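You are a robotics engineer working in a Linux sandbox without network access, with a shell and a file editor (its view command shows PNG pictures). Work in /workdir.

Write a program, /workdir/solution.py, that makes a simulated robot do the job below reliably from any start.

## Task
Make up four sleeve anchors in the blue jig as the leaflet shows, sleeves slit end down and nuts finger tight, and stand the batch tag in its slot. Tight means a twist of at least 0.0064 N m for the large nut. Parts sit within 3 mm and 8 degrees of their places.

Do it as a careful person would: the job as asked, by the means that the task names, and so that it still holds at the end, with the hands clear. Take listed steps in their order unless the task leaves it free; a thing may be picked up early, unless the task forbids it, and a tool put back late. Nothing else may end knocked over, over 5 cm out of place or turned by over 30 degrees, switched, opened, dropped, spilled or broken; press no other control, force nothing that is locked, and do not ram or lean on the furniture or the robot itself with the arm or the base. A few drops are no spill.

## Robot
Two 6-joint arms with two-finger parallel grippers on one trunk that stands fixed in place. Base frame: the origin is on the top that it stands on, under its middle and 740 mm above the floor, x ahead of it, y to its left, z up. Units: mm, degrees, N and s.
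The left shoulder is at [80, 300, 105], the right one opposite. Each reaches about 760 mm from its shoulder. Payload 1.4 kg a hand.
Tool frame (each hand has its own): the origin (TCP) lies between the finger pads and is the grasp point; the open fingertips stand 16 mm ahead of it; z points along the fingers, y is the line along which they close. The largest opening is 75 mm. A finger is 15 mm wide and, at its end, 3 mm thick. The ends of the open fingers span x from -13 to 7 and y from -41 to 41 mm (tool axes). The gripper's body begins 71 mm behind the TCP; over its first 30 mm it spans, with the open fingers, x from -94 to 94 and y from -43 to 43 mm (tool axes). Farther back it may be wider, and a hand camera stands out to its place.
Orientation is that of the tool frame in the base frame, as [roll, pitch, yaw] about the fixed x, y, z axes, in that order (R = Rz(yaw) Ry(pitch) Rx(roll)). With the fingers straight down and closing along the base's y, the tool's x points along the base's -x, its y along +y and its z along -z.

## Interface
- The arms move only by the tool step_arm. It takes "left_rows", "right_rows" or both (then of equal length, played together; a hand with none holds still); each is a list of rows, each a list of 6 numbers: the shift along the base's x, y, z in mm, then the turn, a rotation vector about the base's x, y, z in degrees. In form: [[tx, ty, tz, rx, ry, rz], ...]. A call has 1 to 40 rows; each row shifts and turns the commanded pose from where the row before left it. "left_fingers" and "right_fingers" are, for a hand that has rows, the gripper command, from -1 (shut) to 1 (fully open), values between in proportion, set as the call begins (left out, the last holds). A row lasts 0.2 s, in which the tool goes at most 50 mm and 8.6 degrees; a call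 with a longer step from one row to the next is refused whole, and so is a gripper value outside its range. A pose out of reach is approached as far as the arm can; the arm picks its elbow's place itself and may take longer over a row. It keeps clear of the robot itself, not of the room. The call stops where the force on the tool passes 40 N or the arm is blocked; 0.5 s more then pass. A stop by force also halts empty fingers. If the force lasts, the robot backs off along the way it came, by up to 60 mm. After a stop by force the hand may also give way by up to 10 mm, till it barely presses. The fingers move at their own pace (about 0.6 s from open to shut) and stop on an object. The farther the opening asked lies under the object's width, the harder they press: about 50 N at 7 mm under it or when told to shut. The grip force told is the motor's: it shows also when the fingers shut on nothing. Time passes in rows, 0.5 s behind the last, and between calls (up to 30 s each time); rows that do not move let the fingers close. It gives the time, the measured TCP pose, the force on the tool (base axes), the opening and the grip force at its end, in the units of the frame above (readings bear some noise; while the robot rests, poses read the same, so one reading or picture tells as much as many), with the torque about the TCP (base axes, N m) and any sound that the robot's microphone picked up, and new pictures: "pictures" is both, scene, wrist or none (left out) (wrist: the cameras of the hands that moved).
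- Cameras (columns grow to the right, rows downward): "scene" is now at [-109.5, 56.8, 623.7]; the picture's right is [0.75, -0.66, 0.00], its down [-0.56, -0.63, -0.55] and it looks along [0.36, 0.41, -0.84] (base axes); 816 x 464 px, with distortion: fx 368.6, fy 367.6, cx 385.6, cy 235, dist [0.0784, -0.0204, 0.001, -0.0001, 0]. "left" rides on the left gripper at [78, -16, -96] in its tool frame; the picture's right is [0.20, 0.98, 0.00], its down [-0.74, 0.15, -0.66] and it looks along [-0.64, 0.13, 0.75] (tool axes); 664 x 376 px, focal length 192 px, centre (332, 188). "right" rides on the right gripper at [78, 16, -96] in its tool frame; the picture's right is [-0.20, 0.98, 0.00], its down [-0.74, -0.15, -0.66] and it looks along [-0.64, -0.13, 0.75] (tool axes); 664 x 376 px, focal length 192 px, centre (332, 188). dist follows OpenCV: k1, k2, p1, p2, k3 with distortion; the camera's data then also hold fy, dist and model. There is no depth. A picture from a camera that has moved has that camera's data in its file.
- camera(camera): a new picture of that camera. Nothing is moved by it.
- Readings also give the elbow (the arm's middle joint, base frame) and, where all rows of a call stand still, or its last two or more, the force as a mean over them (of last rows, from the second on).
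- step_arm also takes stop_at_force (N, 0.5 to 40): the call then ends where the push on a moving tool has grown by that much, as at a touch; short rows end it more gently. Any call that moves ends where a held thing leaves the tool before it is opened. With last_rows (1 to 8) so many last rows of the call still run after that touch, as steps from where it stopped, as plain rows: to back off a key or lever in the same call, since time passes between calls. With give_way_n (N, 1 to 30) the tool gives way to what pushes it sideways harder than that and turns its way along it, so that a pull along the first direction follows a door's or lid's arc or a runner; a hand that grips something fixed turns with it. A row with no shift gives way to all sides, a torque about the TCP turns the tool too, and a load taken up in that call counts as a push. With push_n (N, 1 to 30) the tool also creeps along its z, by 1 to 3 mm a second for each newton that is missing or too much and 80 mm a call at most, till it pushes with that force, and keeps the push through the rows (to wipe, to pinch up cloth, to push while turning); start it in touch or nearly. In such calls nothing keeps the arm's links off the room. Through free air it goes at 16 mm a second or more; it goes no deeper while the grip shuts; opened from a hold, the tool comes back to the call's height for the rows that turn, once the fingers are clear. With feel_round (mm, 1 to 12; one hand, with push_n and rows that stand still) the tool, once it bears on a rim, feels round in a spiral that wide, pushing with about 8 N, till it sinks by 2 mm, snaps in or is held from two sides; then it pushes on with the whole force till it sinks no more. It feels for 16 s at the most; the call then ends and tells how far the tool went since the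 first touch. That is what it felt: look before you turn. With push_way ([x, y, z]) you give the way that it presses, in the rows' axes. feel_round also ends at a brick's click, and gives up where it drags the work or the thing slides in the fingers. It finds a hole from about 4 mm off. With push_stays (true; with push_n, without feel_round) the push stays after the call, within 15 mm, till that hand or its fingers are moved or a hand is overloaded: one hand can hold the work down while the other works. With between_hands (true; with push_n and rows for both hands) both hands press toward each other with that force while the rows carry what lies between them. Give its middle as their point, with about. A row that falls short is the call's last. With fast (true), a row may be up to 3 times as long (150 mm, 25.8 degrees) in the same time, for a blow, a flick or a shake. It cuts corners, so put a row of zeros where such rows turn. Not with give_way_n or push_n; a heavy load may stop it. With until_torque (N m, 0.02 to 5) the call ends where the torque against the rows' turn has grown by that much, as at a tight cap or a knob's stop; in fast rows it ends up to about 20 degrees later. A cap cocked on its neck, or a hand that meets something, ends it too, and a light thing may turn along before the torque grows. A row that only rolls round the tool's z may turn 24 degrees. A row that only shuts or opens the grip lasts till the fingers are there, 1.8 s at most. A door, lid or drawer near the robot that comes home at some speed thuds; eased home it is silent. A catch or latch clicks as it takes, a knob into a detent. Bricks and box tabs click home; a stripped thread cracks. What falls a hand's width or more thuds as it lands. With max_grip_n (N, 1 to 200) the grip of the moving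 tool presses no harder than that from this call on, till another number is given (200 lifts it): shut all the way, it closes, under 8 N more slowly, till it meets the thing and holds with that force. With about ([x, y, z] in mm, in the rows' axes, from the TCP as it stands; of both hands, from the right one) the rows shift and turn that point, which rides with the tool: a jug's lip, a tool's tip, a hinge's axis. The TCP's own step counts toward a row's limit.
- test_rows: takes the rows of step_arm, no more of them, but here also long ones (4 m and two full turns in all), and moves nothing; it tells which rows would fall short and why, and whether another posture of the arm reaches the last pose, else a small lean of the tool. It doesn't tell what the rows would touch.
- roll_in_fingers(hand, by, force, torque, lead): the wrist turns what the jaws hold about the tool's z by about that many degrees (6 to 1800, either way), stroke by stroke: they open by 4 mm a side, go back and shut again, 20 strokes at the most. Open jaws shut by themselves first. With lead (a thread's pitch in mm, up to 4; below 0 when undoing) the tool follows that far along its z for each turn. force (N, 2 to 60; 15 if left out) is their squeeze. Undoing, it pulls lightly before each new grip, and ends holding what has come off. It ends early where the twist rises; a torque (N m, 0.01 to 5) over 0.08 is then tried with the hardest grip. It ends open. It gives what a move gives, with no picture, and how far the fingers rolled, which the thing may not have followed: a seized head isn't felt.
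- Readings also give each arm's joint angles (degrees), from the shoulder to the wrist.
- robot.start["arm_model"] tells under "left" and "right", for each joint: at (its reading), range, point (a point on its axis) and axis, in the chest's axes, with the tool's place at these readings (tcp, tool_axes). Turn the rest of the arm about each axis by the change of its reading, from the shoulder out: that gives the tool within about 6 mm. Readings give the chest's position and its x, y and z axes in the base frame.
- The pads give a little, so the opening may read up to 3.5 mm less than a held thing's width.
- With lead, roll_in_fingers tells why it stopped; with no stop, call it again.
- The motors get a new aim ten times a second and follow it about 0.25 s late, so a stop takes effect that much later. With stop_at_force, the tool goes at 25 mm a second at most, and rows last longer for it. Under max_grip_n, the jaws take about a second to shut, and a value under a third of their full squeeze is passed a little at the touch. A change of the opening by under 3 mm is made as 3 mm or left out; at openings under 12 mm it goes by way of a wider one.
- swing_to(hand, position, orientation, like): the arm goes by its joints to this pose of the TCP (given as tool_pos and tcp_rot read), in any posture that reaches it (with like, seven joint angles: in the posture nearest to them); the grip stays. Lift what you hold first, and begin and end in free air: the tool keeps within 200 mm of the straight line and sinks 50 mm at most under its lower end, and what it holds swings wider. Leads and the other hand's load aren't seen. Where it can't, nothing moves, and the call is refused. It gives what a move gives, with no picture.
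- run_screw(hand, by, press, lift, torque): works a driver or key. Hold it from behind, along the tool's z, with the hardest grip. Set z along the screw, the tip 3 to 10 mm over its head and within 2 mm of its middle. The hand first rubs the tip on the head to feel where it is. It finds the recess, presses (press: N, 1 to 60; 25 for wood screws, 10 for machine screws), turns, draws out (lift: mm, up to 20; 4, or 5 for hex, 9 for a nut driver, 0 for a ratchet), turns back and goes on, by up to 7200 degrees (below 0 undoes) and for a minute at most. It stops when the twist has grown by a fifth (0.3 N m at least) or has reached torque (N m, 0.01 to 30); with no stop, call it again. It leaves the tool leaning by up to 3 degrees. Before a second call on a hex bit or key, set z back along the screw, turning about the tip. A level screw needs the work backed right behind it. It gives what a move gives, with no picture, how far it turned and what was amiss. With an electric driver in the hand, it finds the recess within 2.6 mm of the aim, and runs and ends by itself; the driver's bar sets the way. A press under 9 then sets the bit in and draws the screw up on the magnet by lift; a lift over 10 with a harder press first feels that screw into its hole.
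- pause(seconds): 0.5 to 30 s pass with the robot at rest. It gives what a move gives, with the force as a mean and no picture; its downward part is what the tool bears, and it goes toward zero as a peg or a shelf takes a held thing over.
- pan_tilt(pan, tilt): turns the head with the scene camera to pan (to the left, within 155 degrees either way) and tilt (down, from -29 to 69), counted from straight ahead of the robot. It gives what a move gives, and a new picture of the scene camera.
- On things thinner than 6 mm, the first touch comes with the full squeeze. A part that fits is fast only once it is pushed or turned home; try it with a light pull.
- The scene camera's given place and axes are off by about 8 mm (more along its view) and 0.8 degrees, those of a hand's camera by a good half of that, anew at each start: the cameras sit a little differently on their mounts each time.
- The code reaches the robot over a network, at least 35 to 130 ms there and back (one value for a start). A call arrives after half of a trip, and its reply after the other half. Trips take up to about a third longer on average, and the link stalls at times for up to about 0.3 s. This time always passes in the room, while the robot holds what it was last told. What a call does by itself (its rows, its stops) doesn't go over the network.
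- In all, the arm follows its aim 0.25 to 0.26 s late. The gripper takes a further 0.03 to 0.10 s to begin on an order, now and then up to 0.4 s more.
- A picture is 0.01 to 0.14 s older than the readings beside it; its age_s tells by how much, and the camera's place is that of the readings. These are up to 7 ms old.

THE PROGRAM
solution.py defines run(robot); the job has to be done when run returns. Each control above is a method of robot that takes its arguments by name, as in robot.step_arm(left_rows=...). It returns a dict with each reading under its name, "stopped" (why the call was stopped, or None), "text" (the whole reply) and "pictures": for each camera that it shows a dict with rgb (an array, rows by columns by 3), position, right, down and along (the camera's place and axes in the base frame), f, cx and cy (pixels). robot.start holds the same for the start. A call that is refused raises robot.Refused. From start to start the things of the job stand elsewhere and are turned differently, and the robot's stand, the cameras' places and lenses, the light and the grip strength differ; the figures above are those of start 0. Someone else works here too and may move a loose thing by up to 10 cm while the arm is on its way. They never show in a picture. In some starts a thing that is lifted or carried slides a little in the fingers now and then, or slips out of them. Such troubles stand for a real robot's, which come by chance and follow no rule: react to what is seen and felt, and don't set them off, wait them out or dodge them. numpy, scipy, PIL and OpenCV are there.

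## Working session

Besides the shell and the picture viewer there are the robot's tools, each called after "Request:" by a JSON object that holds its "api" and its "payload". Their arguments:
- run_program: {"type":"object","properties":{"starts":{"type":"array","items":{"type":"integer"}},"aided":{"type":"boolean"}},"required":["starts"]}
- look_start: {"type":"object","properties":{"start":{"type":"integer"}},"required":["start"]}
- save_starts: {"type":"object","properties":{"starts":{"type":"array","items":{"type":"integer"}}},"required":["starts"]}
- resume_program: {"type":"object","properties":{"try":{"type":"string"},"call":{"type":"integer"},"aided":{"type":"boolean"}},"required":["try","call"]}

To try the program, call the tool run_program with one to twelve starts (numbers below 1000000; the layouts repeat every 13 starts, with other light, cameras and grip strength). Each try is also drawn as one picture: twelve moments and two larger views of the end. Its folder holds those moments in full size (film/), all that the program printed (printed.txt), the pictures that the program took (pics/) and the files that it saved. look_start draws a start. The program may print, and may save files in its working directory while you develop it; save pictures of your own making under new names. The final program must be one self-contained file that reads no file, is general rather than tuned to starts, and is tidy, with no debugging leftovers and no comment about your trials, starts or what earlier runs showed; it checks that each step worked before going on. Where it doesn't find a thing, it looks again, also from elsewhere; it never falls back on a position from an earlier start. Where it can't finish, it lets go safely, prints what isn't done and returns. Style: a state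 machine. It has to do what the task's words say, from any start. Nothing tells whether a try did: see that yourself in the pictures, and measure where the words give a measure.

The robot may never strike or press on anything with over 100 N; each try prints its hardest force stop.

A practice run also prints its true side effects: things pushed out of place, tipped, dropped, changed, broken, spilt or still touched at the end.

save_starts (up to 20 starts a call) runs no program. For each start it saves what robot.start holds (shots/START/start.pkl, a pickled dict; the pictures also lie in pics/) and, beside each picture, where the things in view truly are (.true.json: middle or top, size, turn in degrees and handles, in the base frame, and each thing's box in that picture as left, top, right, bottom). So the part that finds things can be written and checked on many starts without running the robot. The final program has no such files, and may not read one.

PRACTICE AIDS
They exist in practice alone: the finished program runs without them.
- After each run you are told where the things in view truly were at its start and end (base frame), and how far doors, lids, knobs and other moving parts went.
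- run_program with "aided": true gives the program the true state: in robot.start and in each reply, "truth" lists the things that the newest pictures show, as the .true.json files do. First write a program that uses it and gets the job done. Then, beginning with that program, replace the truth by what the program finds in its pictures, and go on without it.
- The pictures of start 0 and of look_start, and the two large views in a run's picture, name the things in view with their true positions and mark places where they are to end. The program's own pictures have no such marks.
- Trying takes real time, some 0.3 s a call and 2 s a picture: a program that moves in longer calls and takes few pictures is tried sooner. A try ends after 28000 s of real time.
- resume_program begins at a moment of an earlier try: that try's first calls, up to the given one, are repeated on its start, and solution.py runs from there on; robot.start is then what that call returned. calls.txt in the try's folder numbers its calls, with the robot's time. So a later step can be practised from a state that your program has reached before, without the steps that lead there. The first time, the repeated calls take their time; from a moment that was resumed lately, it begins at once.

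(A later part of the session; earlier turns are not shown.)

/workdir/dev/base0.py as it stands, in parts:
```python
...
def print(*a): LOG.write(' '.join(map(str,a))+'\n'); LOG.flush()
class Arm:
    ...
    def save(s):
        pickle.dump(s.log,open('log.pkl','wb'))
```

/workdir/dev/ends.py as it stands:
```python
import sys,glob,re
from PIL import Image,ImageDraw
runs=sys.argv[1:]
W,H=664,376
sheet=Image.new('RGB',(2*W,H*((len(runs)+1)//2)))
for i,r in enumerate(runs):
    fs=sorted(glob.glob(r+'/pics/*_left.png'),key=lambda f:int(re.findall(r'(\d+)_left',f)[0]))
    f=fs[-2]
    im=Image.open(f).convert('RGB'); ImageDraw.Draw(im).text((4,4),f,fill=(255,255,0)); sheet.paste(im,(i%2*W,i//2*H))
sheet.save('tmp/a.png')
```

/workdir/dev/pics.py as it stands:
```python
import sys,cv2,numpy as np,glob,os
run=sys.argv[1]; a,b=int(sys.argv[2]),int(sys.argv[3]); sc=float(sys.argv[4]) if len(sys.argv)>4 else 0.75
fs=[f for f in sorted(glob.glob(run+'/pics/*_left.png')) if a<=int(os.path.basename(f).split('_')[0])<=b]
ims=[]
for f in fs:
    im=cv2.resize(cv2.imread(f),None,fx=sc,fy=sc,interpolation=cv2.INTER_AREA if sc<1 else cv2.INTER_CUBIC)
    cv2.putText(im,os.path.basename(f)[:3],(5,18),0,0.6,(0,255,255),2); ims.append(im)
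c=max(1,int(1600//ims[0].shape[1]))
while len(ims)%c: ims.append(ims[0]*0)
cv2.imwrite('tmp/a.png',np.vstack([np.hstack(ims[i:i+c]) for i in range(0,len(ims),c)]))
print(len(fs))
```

View /workdir/tmp/b.png

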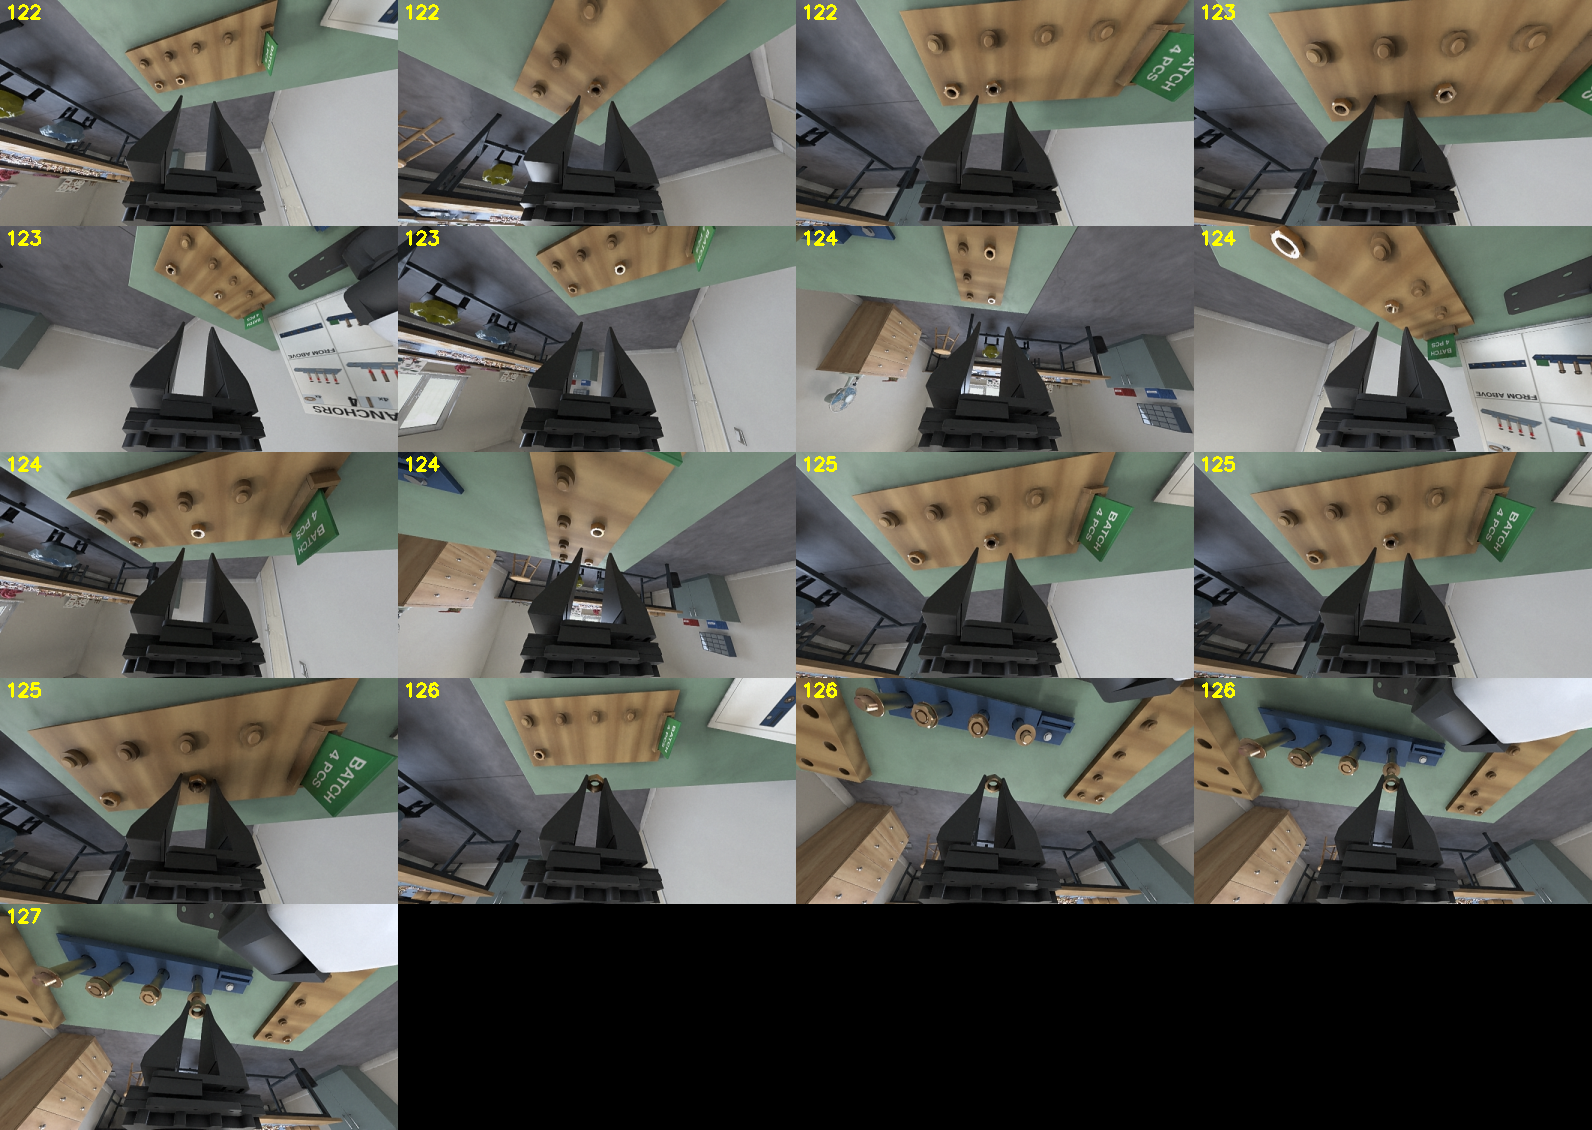

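View /workdir/tmp/c.png

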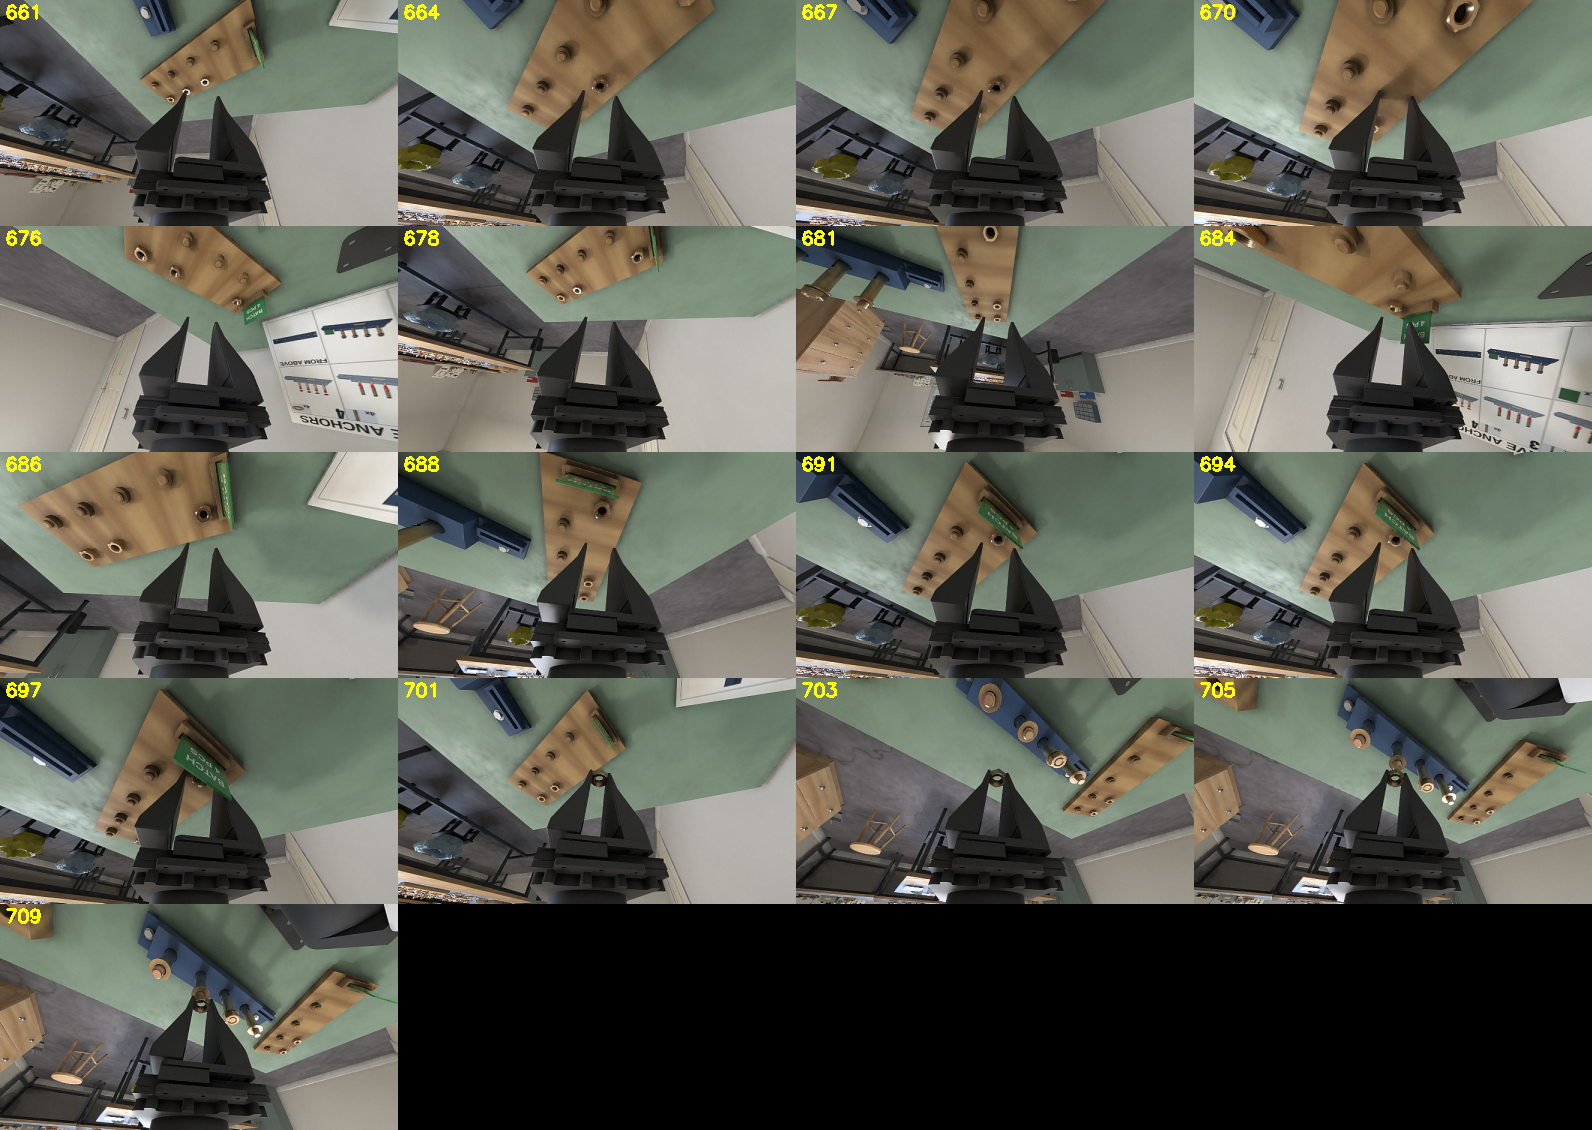

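```bash
cd /workdir; python3 dev/pics.py runs/039_start106 841 878 0.45; cp tmp/a.png tmp/b.png; python3 dev/pics.py runs/039_start107 385 447 0.6; cp tmp/a.png tmp/c.png; python3 dev/pics.py runs/040_start113 343 421 0.6; python3 - <<'P'
from PIL import Image
ims=[Image.open('/workdir/tmp/'+n+'.png') for n in 'bca']
W=max(i.width for i in ims); s=Image.new('RGB',(W,sum(i.height for i in ims)+20)); y=0
for i in ims: s.paste(i,(0,y)); y+=i.height+10
s.save('/workdir/tmp/d.png'); print(s.size)
P
```

```text
15
6
10
(1592, 1657)
```

View /workdir/tmp/d.png

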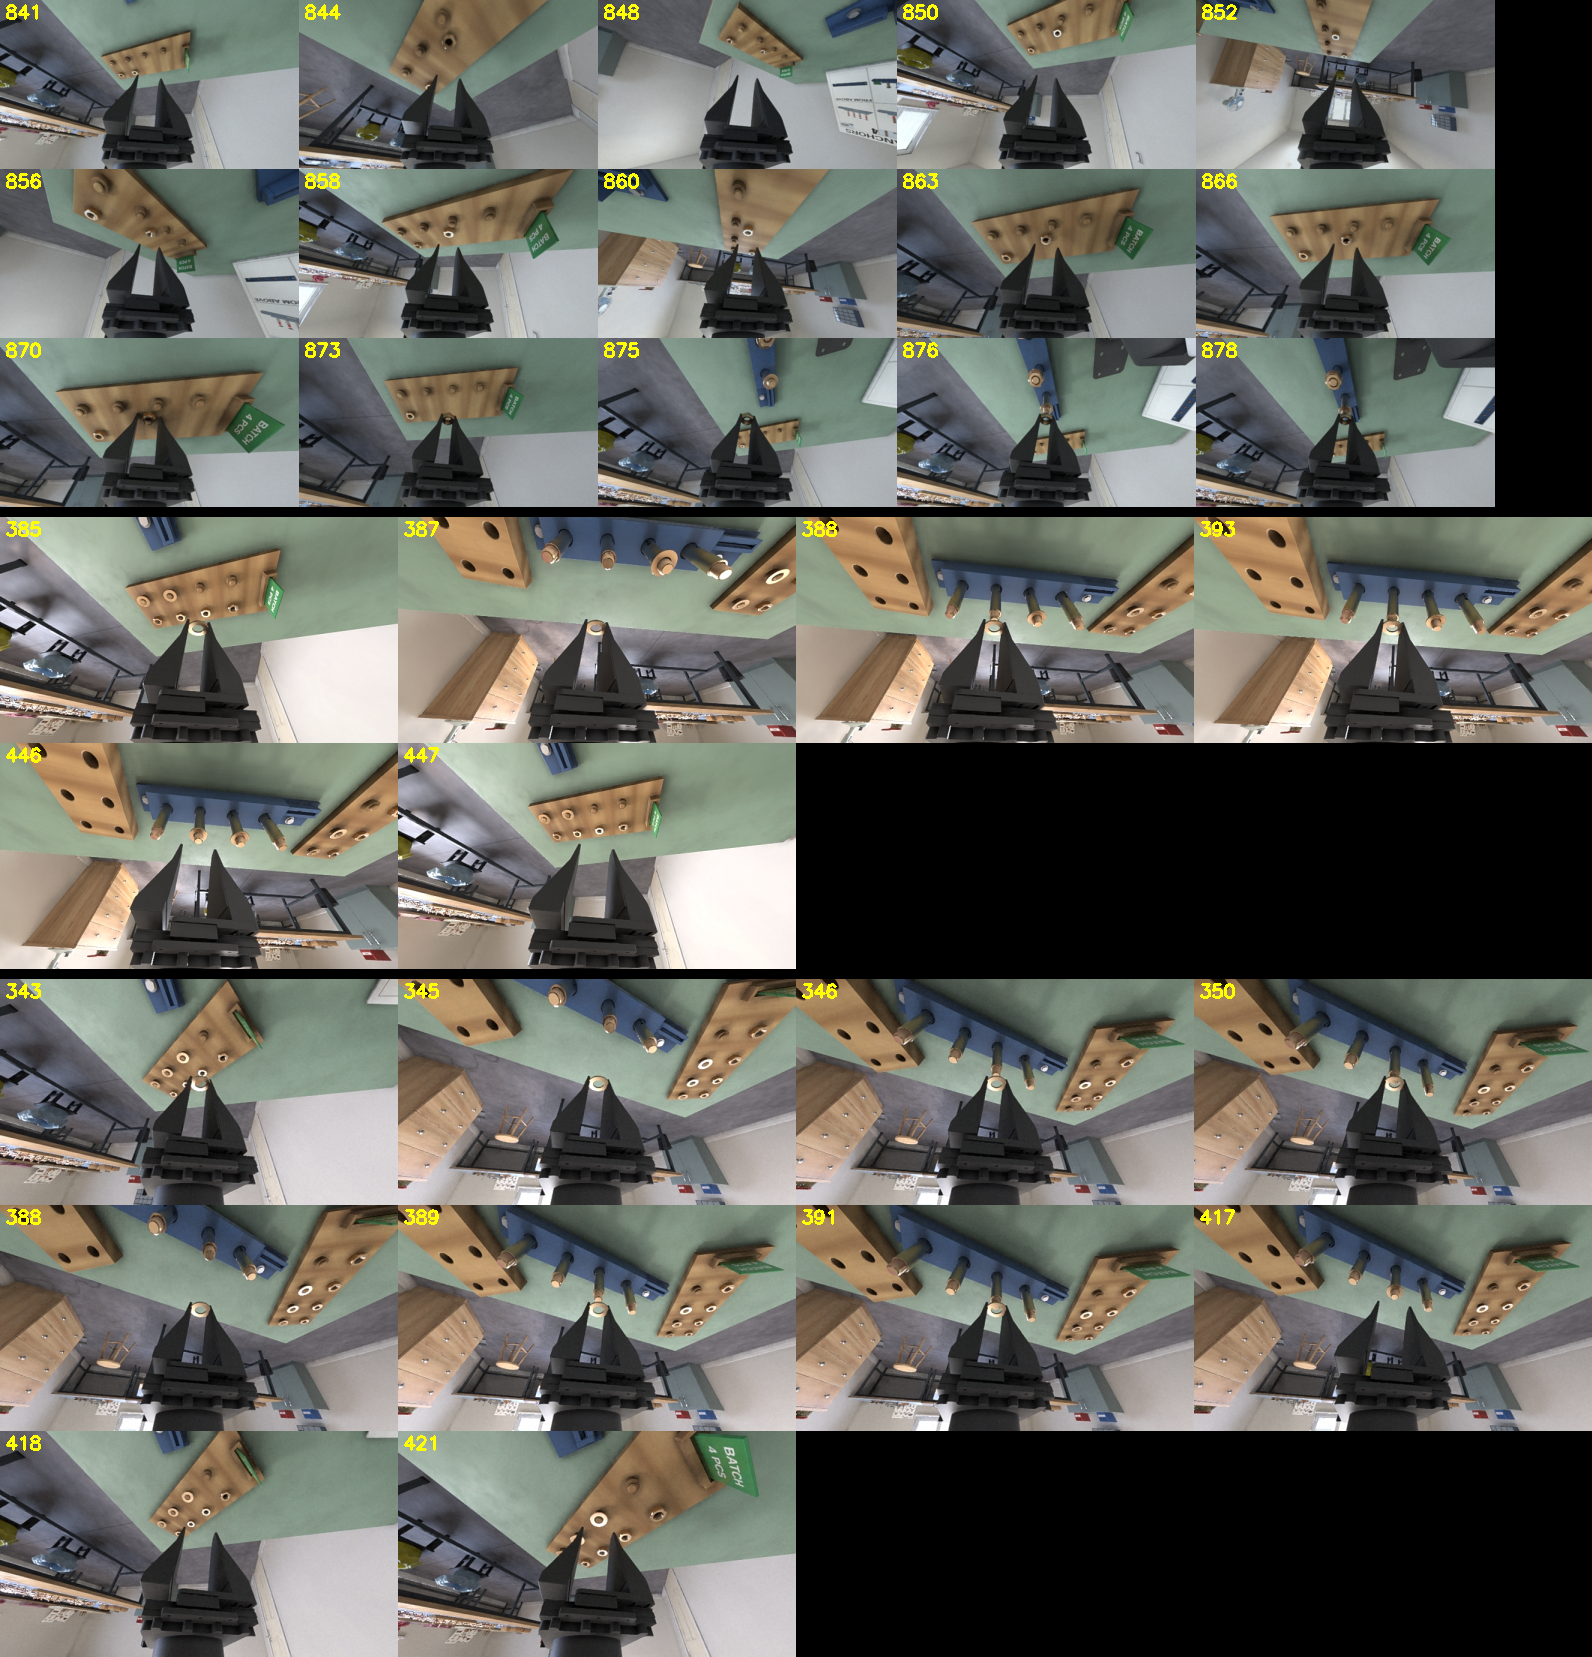

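Request:
{"api": "run_program", "payload": {"starts": [114,115,116]}}

```text
start 114: the program ran to its end; ended at 1780 s after 1287 calls; force stops 0; side effects: none; picture: runs/041_start114/film.png
truly, at the start (base frame, mm): long anchor bolt middle [318.0, 127.0, 58.0], turned 87.0 degrees; long slit sleeve middle [315.0, 67.0, 46.0], turned 97.0 degrees; large washer middle [314.0, 673.0, 24.0], turned 116.0 degrees; long anchor bolt middle [262.0, 130.0, 58.0], turned 87.0 degrees; long slit sleeve middle [259.0, 70.0, 46.0], turned 62.0 degrees; large washer middle [263.0, 648.0, 24.0], turned 116.0 degrees; long anchor bolt middle [206.0, 133.0, 58.0], turned 87.0 degrees; long slit sleeve middle [203.0, 74.0, 46.0], turned 122.0 degrees; large washer middle [213.0, 624.0, 24.0], turned 116.0 degrees; long anchor bolt middle [150.0, 137.0, 58.0], turned 87.0 degrees; long slit sleeve middle [147.0, 77.0, 46.0], turned 87.0 degrees; large washer middle [163.0, 599.0, 24.0], turned 116.0 degrees; batch tag middle [98.0, 599.0, 42.0], turned 116.0 degrees; large nut middle [289.0, 723.0, 19.0], turned 116.0 degrees; large nut middle [239.0, 699.0, 19.0], turned 129.0 degrees; large nut middle [189.0, 674.0, 19.0], turned 142.0 degrees
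truly, at the end (base frame, mm): long anchor bolt middle [215.0, 226.0, 58.0], turned 34.0 degrees; long slit sleeve middle [215.0, 226.0, 57.0], turned 149.0 degrees; large washer middle [214.0, 226.0, 96.0], turned 163.0 degrees; long slit sleeve middle [216.0, 394.0, 57.0], turned 29.0 degrees; long anchor bolt middle [215.0, 282.0, 58.0], turned 65.0 degrees; long slit sleeve middle [215.0, 282.0, 57.0], turned 167.0 degrees; large washer middle [216.0, 282.0, 96.0], turned 60.0 degrees; long slit sleeve middle [215.0, 338.0, 57.0], turned 46.0 degrees; large washer middle [216.0, 338.0, 96.0], turned 53.0 degrees; large nut middle [215.0, 226.0, 103.0], turned 95.0 degrees; large nut middle [215.0, 394.0, 103.0], turned -90.0 degrees; large nut middle [215.0, 282.0, 103.0], turned 173.0 degrees; large nut middle [215.0, 338.0, 103.0], turned -167.0 degrees; counter tray right front ear middle [307.0, -474.0, 2.0], turned to 0.0 degrees (shut 90.0, open 0.0); counter tray right inner wall middle [215.0, -406.0, 2.0], turned to 0.0 degrees (shut 90.0, open 0.0); counter tray right wall top middle [215.0, -438.0, 2.0], turned to 0.0 degrees (shut 90.0, open 0.0)
truly, parts that move: counter tray right front ear turns from 90 (shut) to 0 (open) degrees: 0 at the start, 0 to 0 on the way, 0 at the end; counter tray right inner wall turns from 90 (shut) to 0 (open) degrees: 0 at the start, 0 to 0 on the way, 0 at the end; counter tray right wall top turns from 90 (shut) to 0 (open) degrees: 0 at the start, 0 to 0 on the way, 0 at the end

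start 115: the program ran to its end; ended at 1659 s after 1198 calls; force stops 0; side effects: none; picture: runs/041_start115/film.png
truly, at the start (base frame, mm): long anchor bolt middle [246.0, 115.0, 58.0], turned 118.0 degrees; long slit sleeve middle [275.0, 62.0, 46.0], turned 128.0 degrees; large washer middle [264.0, 586.0, 24.0], turned 72.0 degrees; long anchor bolt middle [197.0, 88.0, 58.0], turned 118.0 degrees; long slit sleeve middle [226.0, 35.0, 46.0], turned 93.0 degrees; large washer middle [210.0, 604.0, 24.0], turned 72.0 degrees; long anchor bolt middle [148.0, 62.0, 58.0], turned 118.0 degrees; long slit sleeve middle [176.0, 9.0, 46.0], turned 153.0 degrees; large washer middle [157.0, 621.0, 24.0], turned 72.0 degrees; long anchor bolt middle [99.0, 35.0, 58.0], turned 118.0 degrees; long slit sleeve middle [127.0, -18.0, 46.0], turned 118.0 degrees; large washer middle [104.0, 638.0, 24.0], turned 72.0 degrees; batch tag middle [57.0, 682.0, 42.0], turned 72.0 degrees; large nut middle [281.0, 640.0, 19.0], turned 72.0 degrees; large nut middle [227.0, 657.0, 19.0], turned 85.0 degrees; large nut middle [174.0, 674.0, 19.0], turned 98.0 degrees
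truly, at the end (base frame, mm): long slit sleeve middle [215.0, 394.0, 57.0], turned 132.0 degrees; large washer middle [215.0, 225.0, 96.0], turned -5.0 degrees; long anchor bolt middle [215.0, 338.0, 58.0], turned 38.0 degrees; long slit sleeve middle [215.0, 338.0, 57.0], turned 84.0 degrees; large washer middle [216.0, 282.0, 96.0], turned -13.0 degrees; long anchor bolt middle [215.0, 282.0, 58.0], turned 119.0 degrees; long slit sleeve middle [215.0, 282.0, 57.0], turned -136.0 degrees; large washer middle [215.0, 338.0, 96.0], turned 13.0 degrees; long anchor bolt middle [215.0, 226.0, 58.0], turned 130.0 degrees; long slit sleeve middle [215.0, 226.0, 57.0], turned -164.0 degrees; large nut middle [215.0, 226.0, 103.0], turned 95.0 degrees; large nut middle [215.0, 282.0, 103.0], turned 114.0 degrees; large nut middle [215.0, 338.0, 103.0], turned 134.0 degrees; large nut middle [215.0, 394.0, 103.0], turned 152.0 degrees; red box middle [215.0, -280.0, 21.0], turned -176.0 degrees; counter tray right front ear middle [307.0, -474.0, 2.0], turned to 0.0 degrees (shut 90.0, open 0.0)
truly, parts that move: counter tray right front ear turns from 90 (shut) to 0 (open) degrees: 0 at the start, 0 to 0 on the way, 0 at the end

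start 116: the program ran to its end; ended at 1639 s after 1212 calls; force stops 0; side effects: none; picture: runs/041_start116/film.png
truly, at the start (base frame, mm): long anchor bolt middle [349.0, 44.0, 58.0], turned 106.0 degrees; long slit sleeve middle [366.0, -14.0, 46.0], turned 116.0 degrees; large washer middle [325.0, 533.0, 24.0], turned 113.0 degrees; long anchor bolt middle [296.0, 28.0, 58.0], turned 106.0 degrees; long slit sleeve middle [312.0, -29.0, 46.0], turned 81.0 degrees; large washer middle [274.0, 511.0, 24.0], turned 113.0 degrees; long anchor bolt middle [242.0, 13.0, 58.0], turned 106.0 degrees; long slit sleeve middle [258.0, -45.0, 46.0], turned 141.0 degrees; large washer middle [222.0, 489.0, 24.0], turned 113.0 degrees; long anchor bolt middle [188.0, -2.0, 58.0], turned 106.0 degrees; long slit sleeve middle [204.0, -60.0, 46.0], turned 106.0 degrees; large washer middle [171.0, 467.0, 24.0], turned 113.0 degrees; batch tag middle [106.0, 470.0, 42.0], turned 113.0 degrees; large nut middle [303.0, 584.0, 19.0], turned 113.0 degrees; large nut middle [252.0, 562.0, 19.0], turned 126.0 degrees; large nut middle [200.0, 540.0, 19.0], turned 139.0 degrees
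truly, at the end (base frame, mm): long anchor bolt middle [215.0, 126.0, 58.0], turned 35.0 degrees; long slit sleeve middle [215.0, 126.0, 57.0], turned 83.0 degrees; large washer middle [215.0, 126.0, 96.0], turned -45.0 degrees; long anchor bolt middle [215.0, 294.0, 58.0], turned 87.0 degrees; long slit sleeve middle [216.0, 294.0, 57.0], turned 148.0 degrees; large washer middle [215.0, 294.0, 96.0], turned 50.0 degrees; long anchor bolt middle [215.0, 182.0, 58.0], turned 62.0 degrees; long slit sleeve middle [215.0, 182.0, 57.0], turned 152.0 degrees; large washer middle [215.0, 182.0, 96.0], turned -28.0 degrees; long anchor bolt middle [215.0, 238.0, 58.0], turned 87.0 degrees; long slit sleeve middle [215.0, 238.0, 57.0], turned 174.0 degrees; large washer middle [216.0, 237.0, 96.0], turned 47.0 degrees; batch tag middle [206.0, 360.0, 36.0], turned 90.0 degrees; large nut middle [215.0, 126.0, 103.0], turned 133.0 degrees; large nut middle [215.0, 294.0, 103.0], turned 178.0 degrees; large nut middle [215.0, 182.0, 103.0], turned 144.0 degrees
```

```bash
cd /workdir; for s in 114 115 116; do echo == $s; cat runs/041_start$s/printed.txt; done; cmp solution.py runs/041_start116/solution.py && cmp solution.py runs/039_start104/solution.py && echo same; python3 dev/ends.py runs/041_start11*; python3 - <<'P'
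import glob,re
for r in sorted(glob.glob('runs/041*')):
    ns=sorted(int(re.findall(r'(\d+)_left',f)[0]) for f in glob.glob(r+'/pics/*_left.png'))
    print(r,len(ns),ns)
P
```

```text
== 114
== 115
== 116
same
runs/041_start114 171 [0, 2, 3, 5, 6, 8, 9, 11, 13, 16, 21, 25, 28, 30, 36, 56, 57, 61, 65, 69, 71, 73, 78, 93, 94, 98, 103, 107, 110, 111, 117, 151, 152, 156, 159, 163, 165, 166, 170, 184, 185, 188, 192, 195, 197, 199, 202, 220, 221, 225, 229, 233, 236, 237, 242, 265, 266, 269, 273, 277, 279, 280, 284, 305, 307, 311, 315, 321, 323, 325, 329, 347, 348, 351, 354, 357, 359, 361, 366, 380, 381, 385, 388, 391, 393, 394, 399, 414, 415, 418, 421, 427, 429, 430, 433, 444, 445, 449, 453, 457, 459, 460, 465, 482, 483, 486, 489, 493, 497, 499, 500, 505, 516, 520, 579, 676, 685, 688, 691, 694, 700, 702, 705, 708, 710, 712, 715, 718, 721, 727, 729, 730, 734, 741, 745, 802, 896, 904, 907, 910, 912, 918, 920, 921, 926, 935, 964, 968, 1024, 1119, 1127, 1130, 1133, 1136, 1139, 1142, 1143, 1148, 1157, 1162, 1215, 1309, 1316, 1319, 1323, 1329, 1331, 1332, 1334, 1352, 1355]
runs/041_start115 161 [0, 2, 3, 5, 6, 8, 9, 11, 13, 16, 22, 28, 30, 32, 34, 52, 53, 57, 62, 66, 68, 70, 72, 92, 93, 97, 102, 106, 109, 110, 116, 131, 132, 135, 139, 146, 148, 149, 154, 168, 169, 172, 176, 179, 181, 183, 188, 210, 211, 214, 219, 224, 226, 228, 231, 249, 250, 253, 257, 260, 262, 264, 267, 286, 287, 290, 294, 297, 299, 300, 304, 322, 323, 327, 330, 333, 335, 336, 339, 355, 356, 359, 364, 367, 369, 370, 372, 384, 385, 388, 391, 394, 396, 397, 403, 415, 416, 419, 422, 426, 428, 429, 434, 449, 451, 454, 457, 460, 463, 465, 466, 468, 479, 483, 540, 638, 647, 650, 653, 658, 664, 666, 667, 672, 682, 686, 742, 836, 844, 847, 850, 854, 857, 859, 860, 865, 872, 876, 931, 1024, 1031, 1034, 1037, 1041, 1045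, 1047, 1049, 1054, 1061, 1065, 1122, 1218, 1226, 1230, 1234, 1240, 1242, 1243, 1246, 1261, 1264]
runs/041_start116 161 [0, 2, 3, 5, 6, 8, 9, 11, 13, 16, 20, 28, 30, 32, 37, 54, 56, 60, 64, 68, 70, 72, 78, 93, 94, 98, 103, 107, 110, 111, 115, 129, 130, 134, 137, 142, 144, 145, 151, 169, 170, 174, 176, 179, 182, 183, 187, 207, 208, 211, 216, 220, 222, 224, 227, 245, 246, 249, 253, 256, 258, 259, 265, 285, 286, 289, 293, 299, 301, 302, 308, 334, 335, 338, 341, 344, 347, 348, 353, 364, 365, 369, 373, 379, 381, 382, 388, 403, 404, 407, 410, 414, 416, 417, 421, 432, 433, 437, 441, 447, 449, 450, 453, 465, 466, 469, 472, 475, 479, 481, 483, 486, 497, 501, 559, 657, 665, 668, 672, 675, 680, 682, 683, 686, 697, 701, 756, 852, 861, 864, 867, 872, 878, 880, 881, 883, 890, 894, 950, 1046, 1054, 1057, 1060, 1063, 1066, 1068, 1070, 1075, 1082, 1086, 1141, 1236, 1245, 1248, 1252, 1255, 1257, 1258, 1262, 1275, 1278]
```

View /workdir/tmp/a.png

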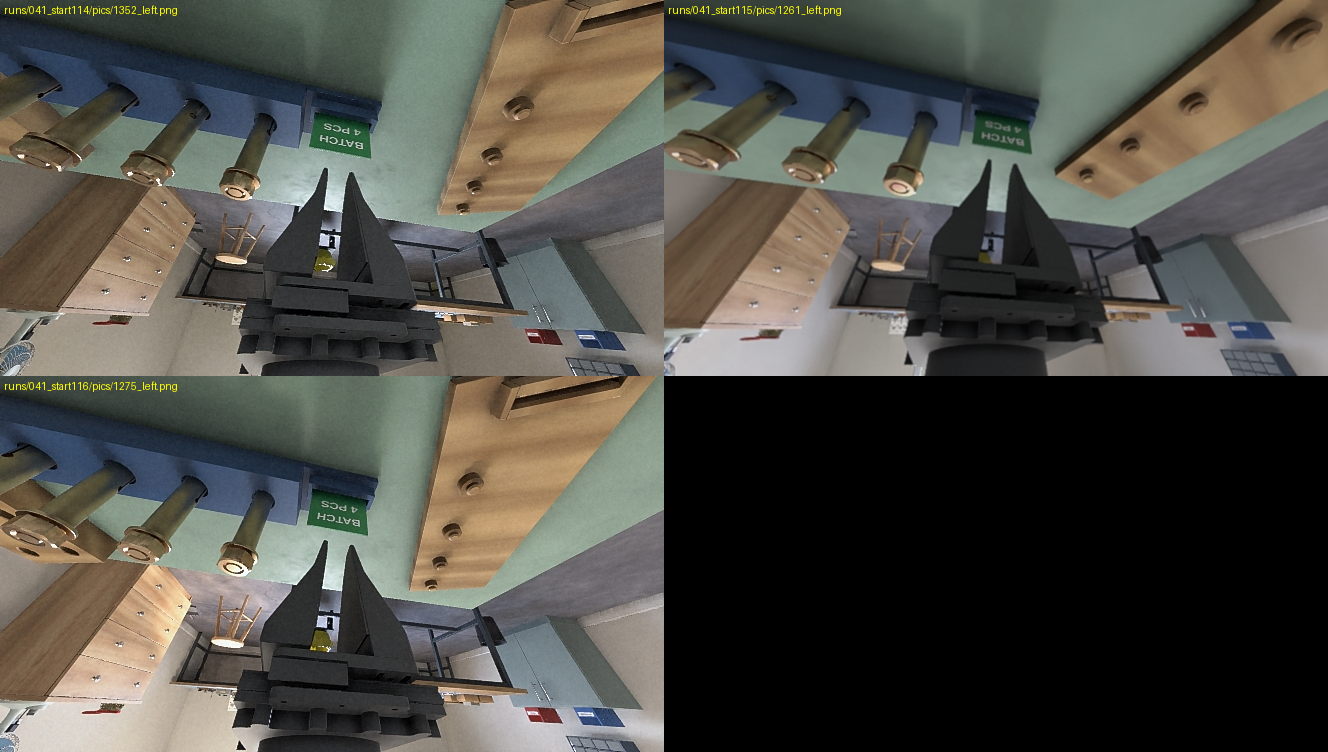

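```bash
cd /workdir; python3 dev/pics.py runs/041_start114 685 734 0.45; cp tmp/a.png tmp/b.png; python3 dev/pics.py runs/041_start114 918 1024 0.45; python3 - <<'P'
from PIL import Image
ims=[Image.open('/workdir/tmp/'+n+'.png') for n in 'ba']
W=max(i.width for i in ims); s=Image.new('RGB',(W,sum(i.height for i in ims)+10)); y=0
for i in ims: s.paste(i,(0,y)); y+=i.height+10
s.save('/workdir/tmp/d.png')
P
grep -nE "open\(|pickle|truth|# dev|note\(|import |print\(|trial|start [0-9]" solution.py; sed -n 1,22p solution.py; tail -22 solution.py
```

```text
17
8
10:import re
11:from collections import namedtuple
12:from contextlib import suppress
13:from copy import copy
14:from itertools import chain, product
16:import cv2
17:import numpy as np
18:from numpy.linalg import inv, norm
1376:                print(f"Stopping: {why}.")
1920:            print(f"Not done: the {kind.name} at {place[1]:.0f} mm along the jig.")
1926:                print(f"While clearing the hand away: {why!r}")
"""Makes up four sleeve anchors in the blue jig and stands the batch tag in its slot.

The left arm does the whole job, guided by its hand camera. The outlines of the jig, the rack and the board are
fitted in each picture, and a Kalman filter turns these fits into the blocks' places and the errors of the arm's own
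readings. A state machine (Job) then takes each part, measures how it sits in the fingers, fits it and checks it: the
bolts, the sleeves, the washers, the nuts, and last the tag. A part that has gone astray is searched for and taken up
again. Units are mm, degrees and N.
"""

import re
from collections import namedtuple
from contextlib import suppress
from copy import copy
from itertools import chain, product

import cv2
import numpy as np
from numpy.linalg import inv, norm


# ---------------------------------------------------------------- rigid motions

        grip = pose(z=max(0, -hand.headroom(self.world.fingers(), grip))) @ grip
        hand.travel(hand.highest(grip, self.kind.lift - self.kind.foot if self.spot else 40))
        try:
            hand.slide(grip, step=5, stop_at_force=8)
        finally:
            hand.kind = None
            hand.set_fingers(self.kind.opening)

    def finish(self):
        hand = self.hand
        for kind, place in self.todo:
            print(f"Not done: the {kind.name} at {place[1]:.0f} mm along the jig.")
        steps = [hand.rise, lambda: hand.travel(hand.polar(290, 0, 185, 15), look=True)]
        for step in [self.put_back] * bool(hand.kind) + steps:
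            try:
                step()
            except (Stopped, Dropped, self.arm.robot.Refused) as why:
                print(f"While clearing the hand away: {why!r}")


def run(robot):
    Job(robot).run()
```

View /workdir/tmp/d.png

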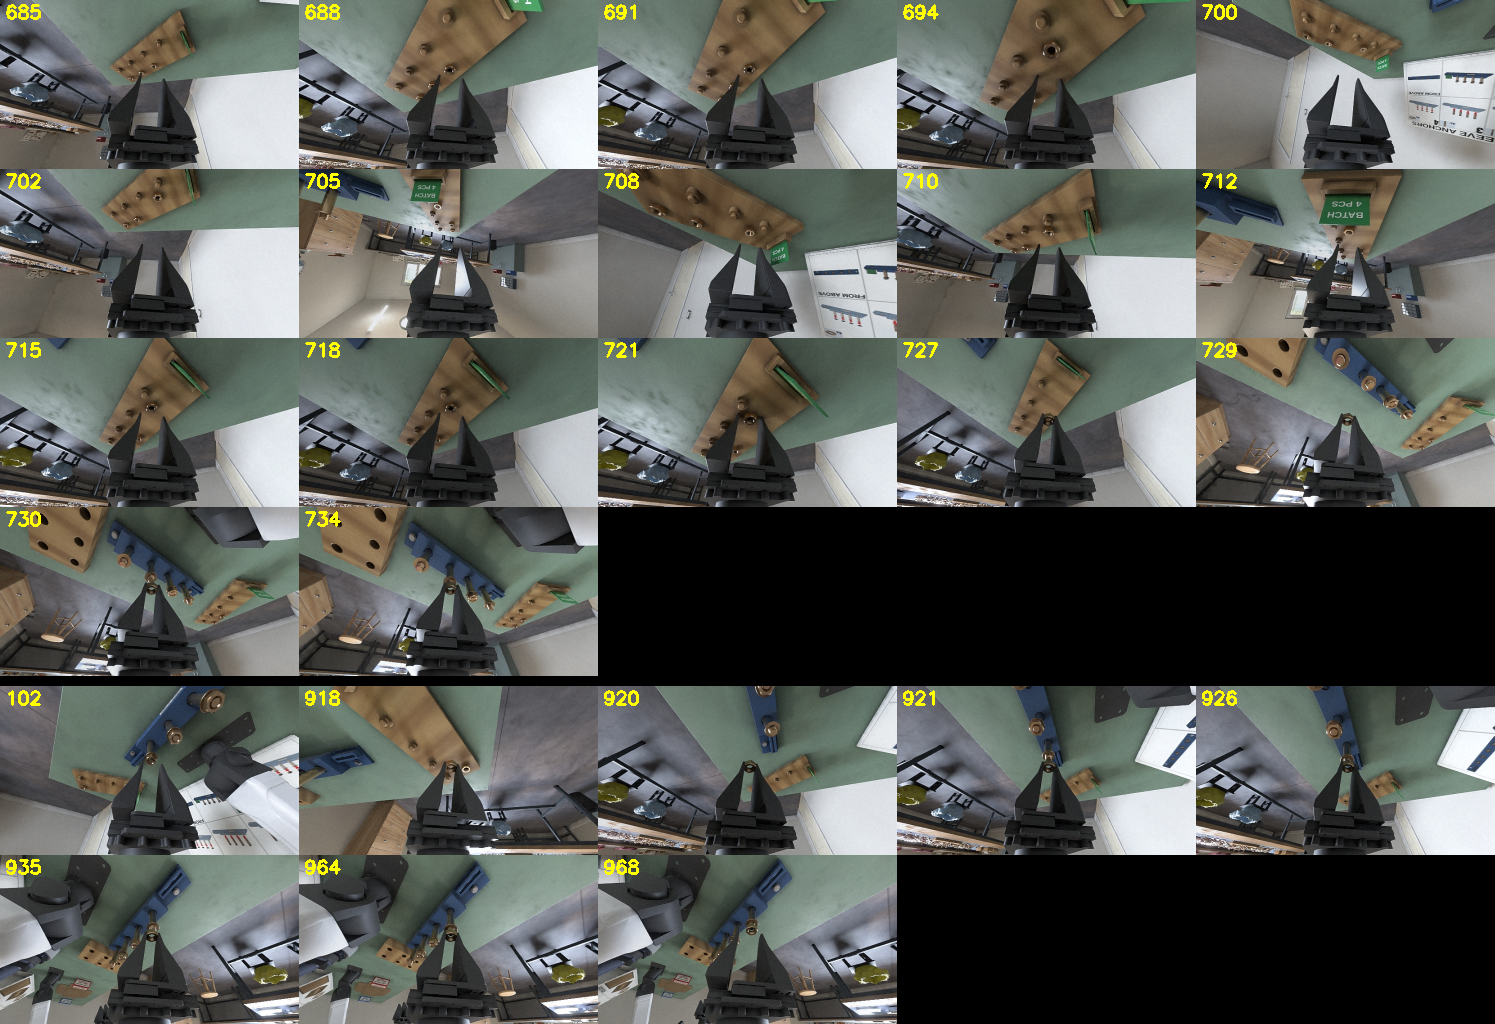

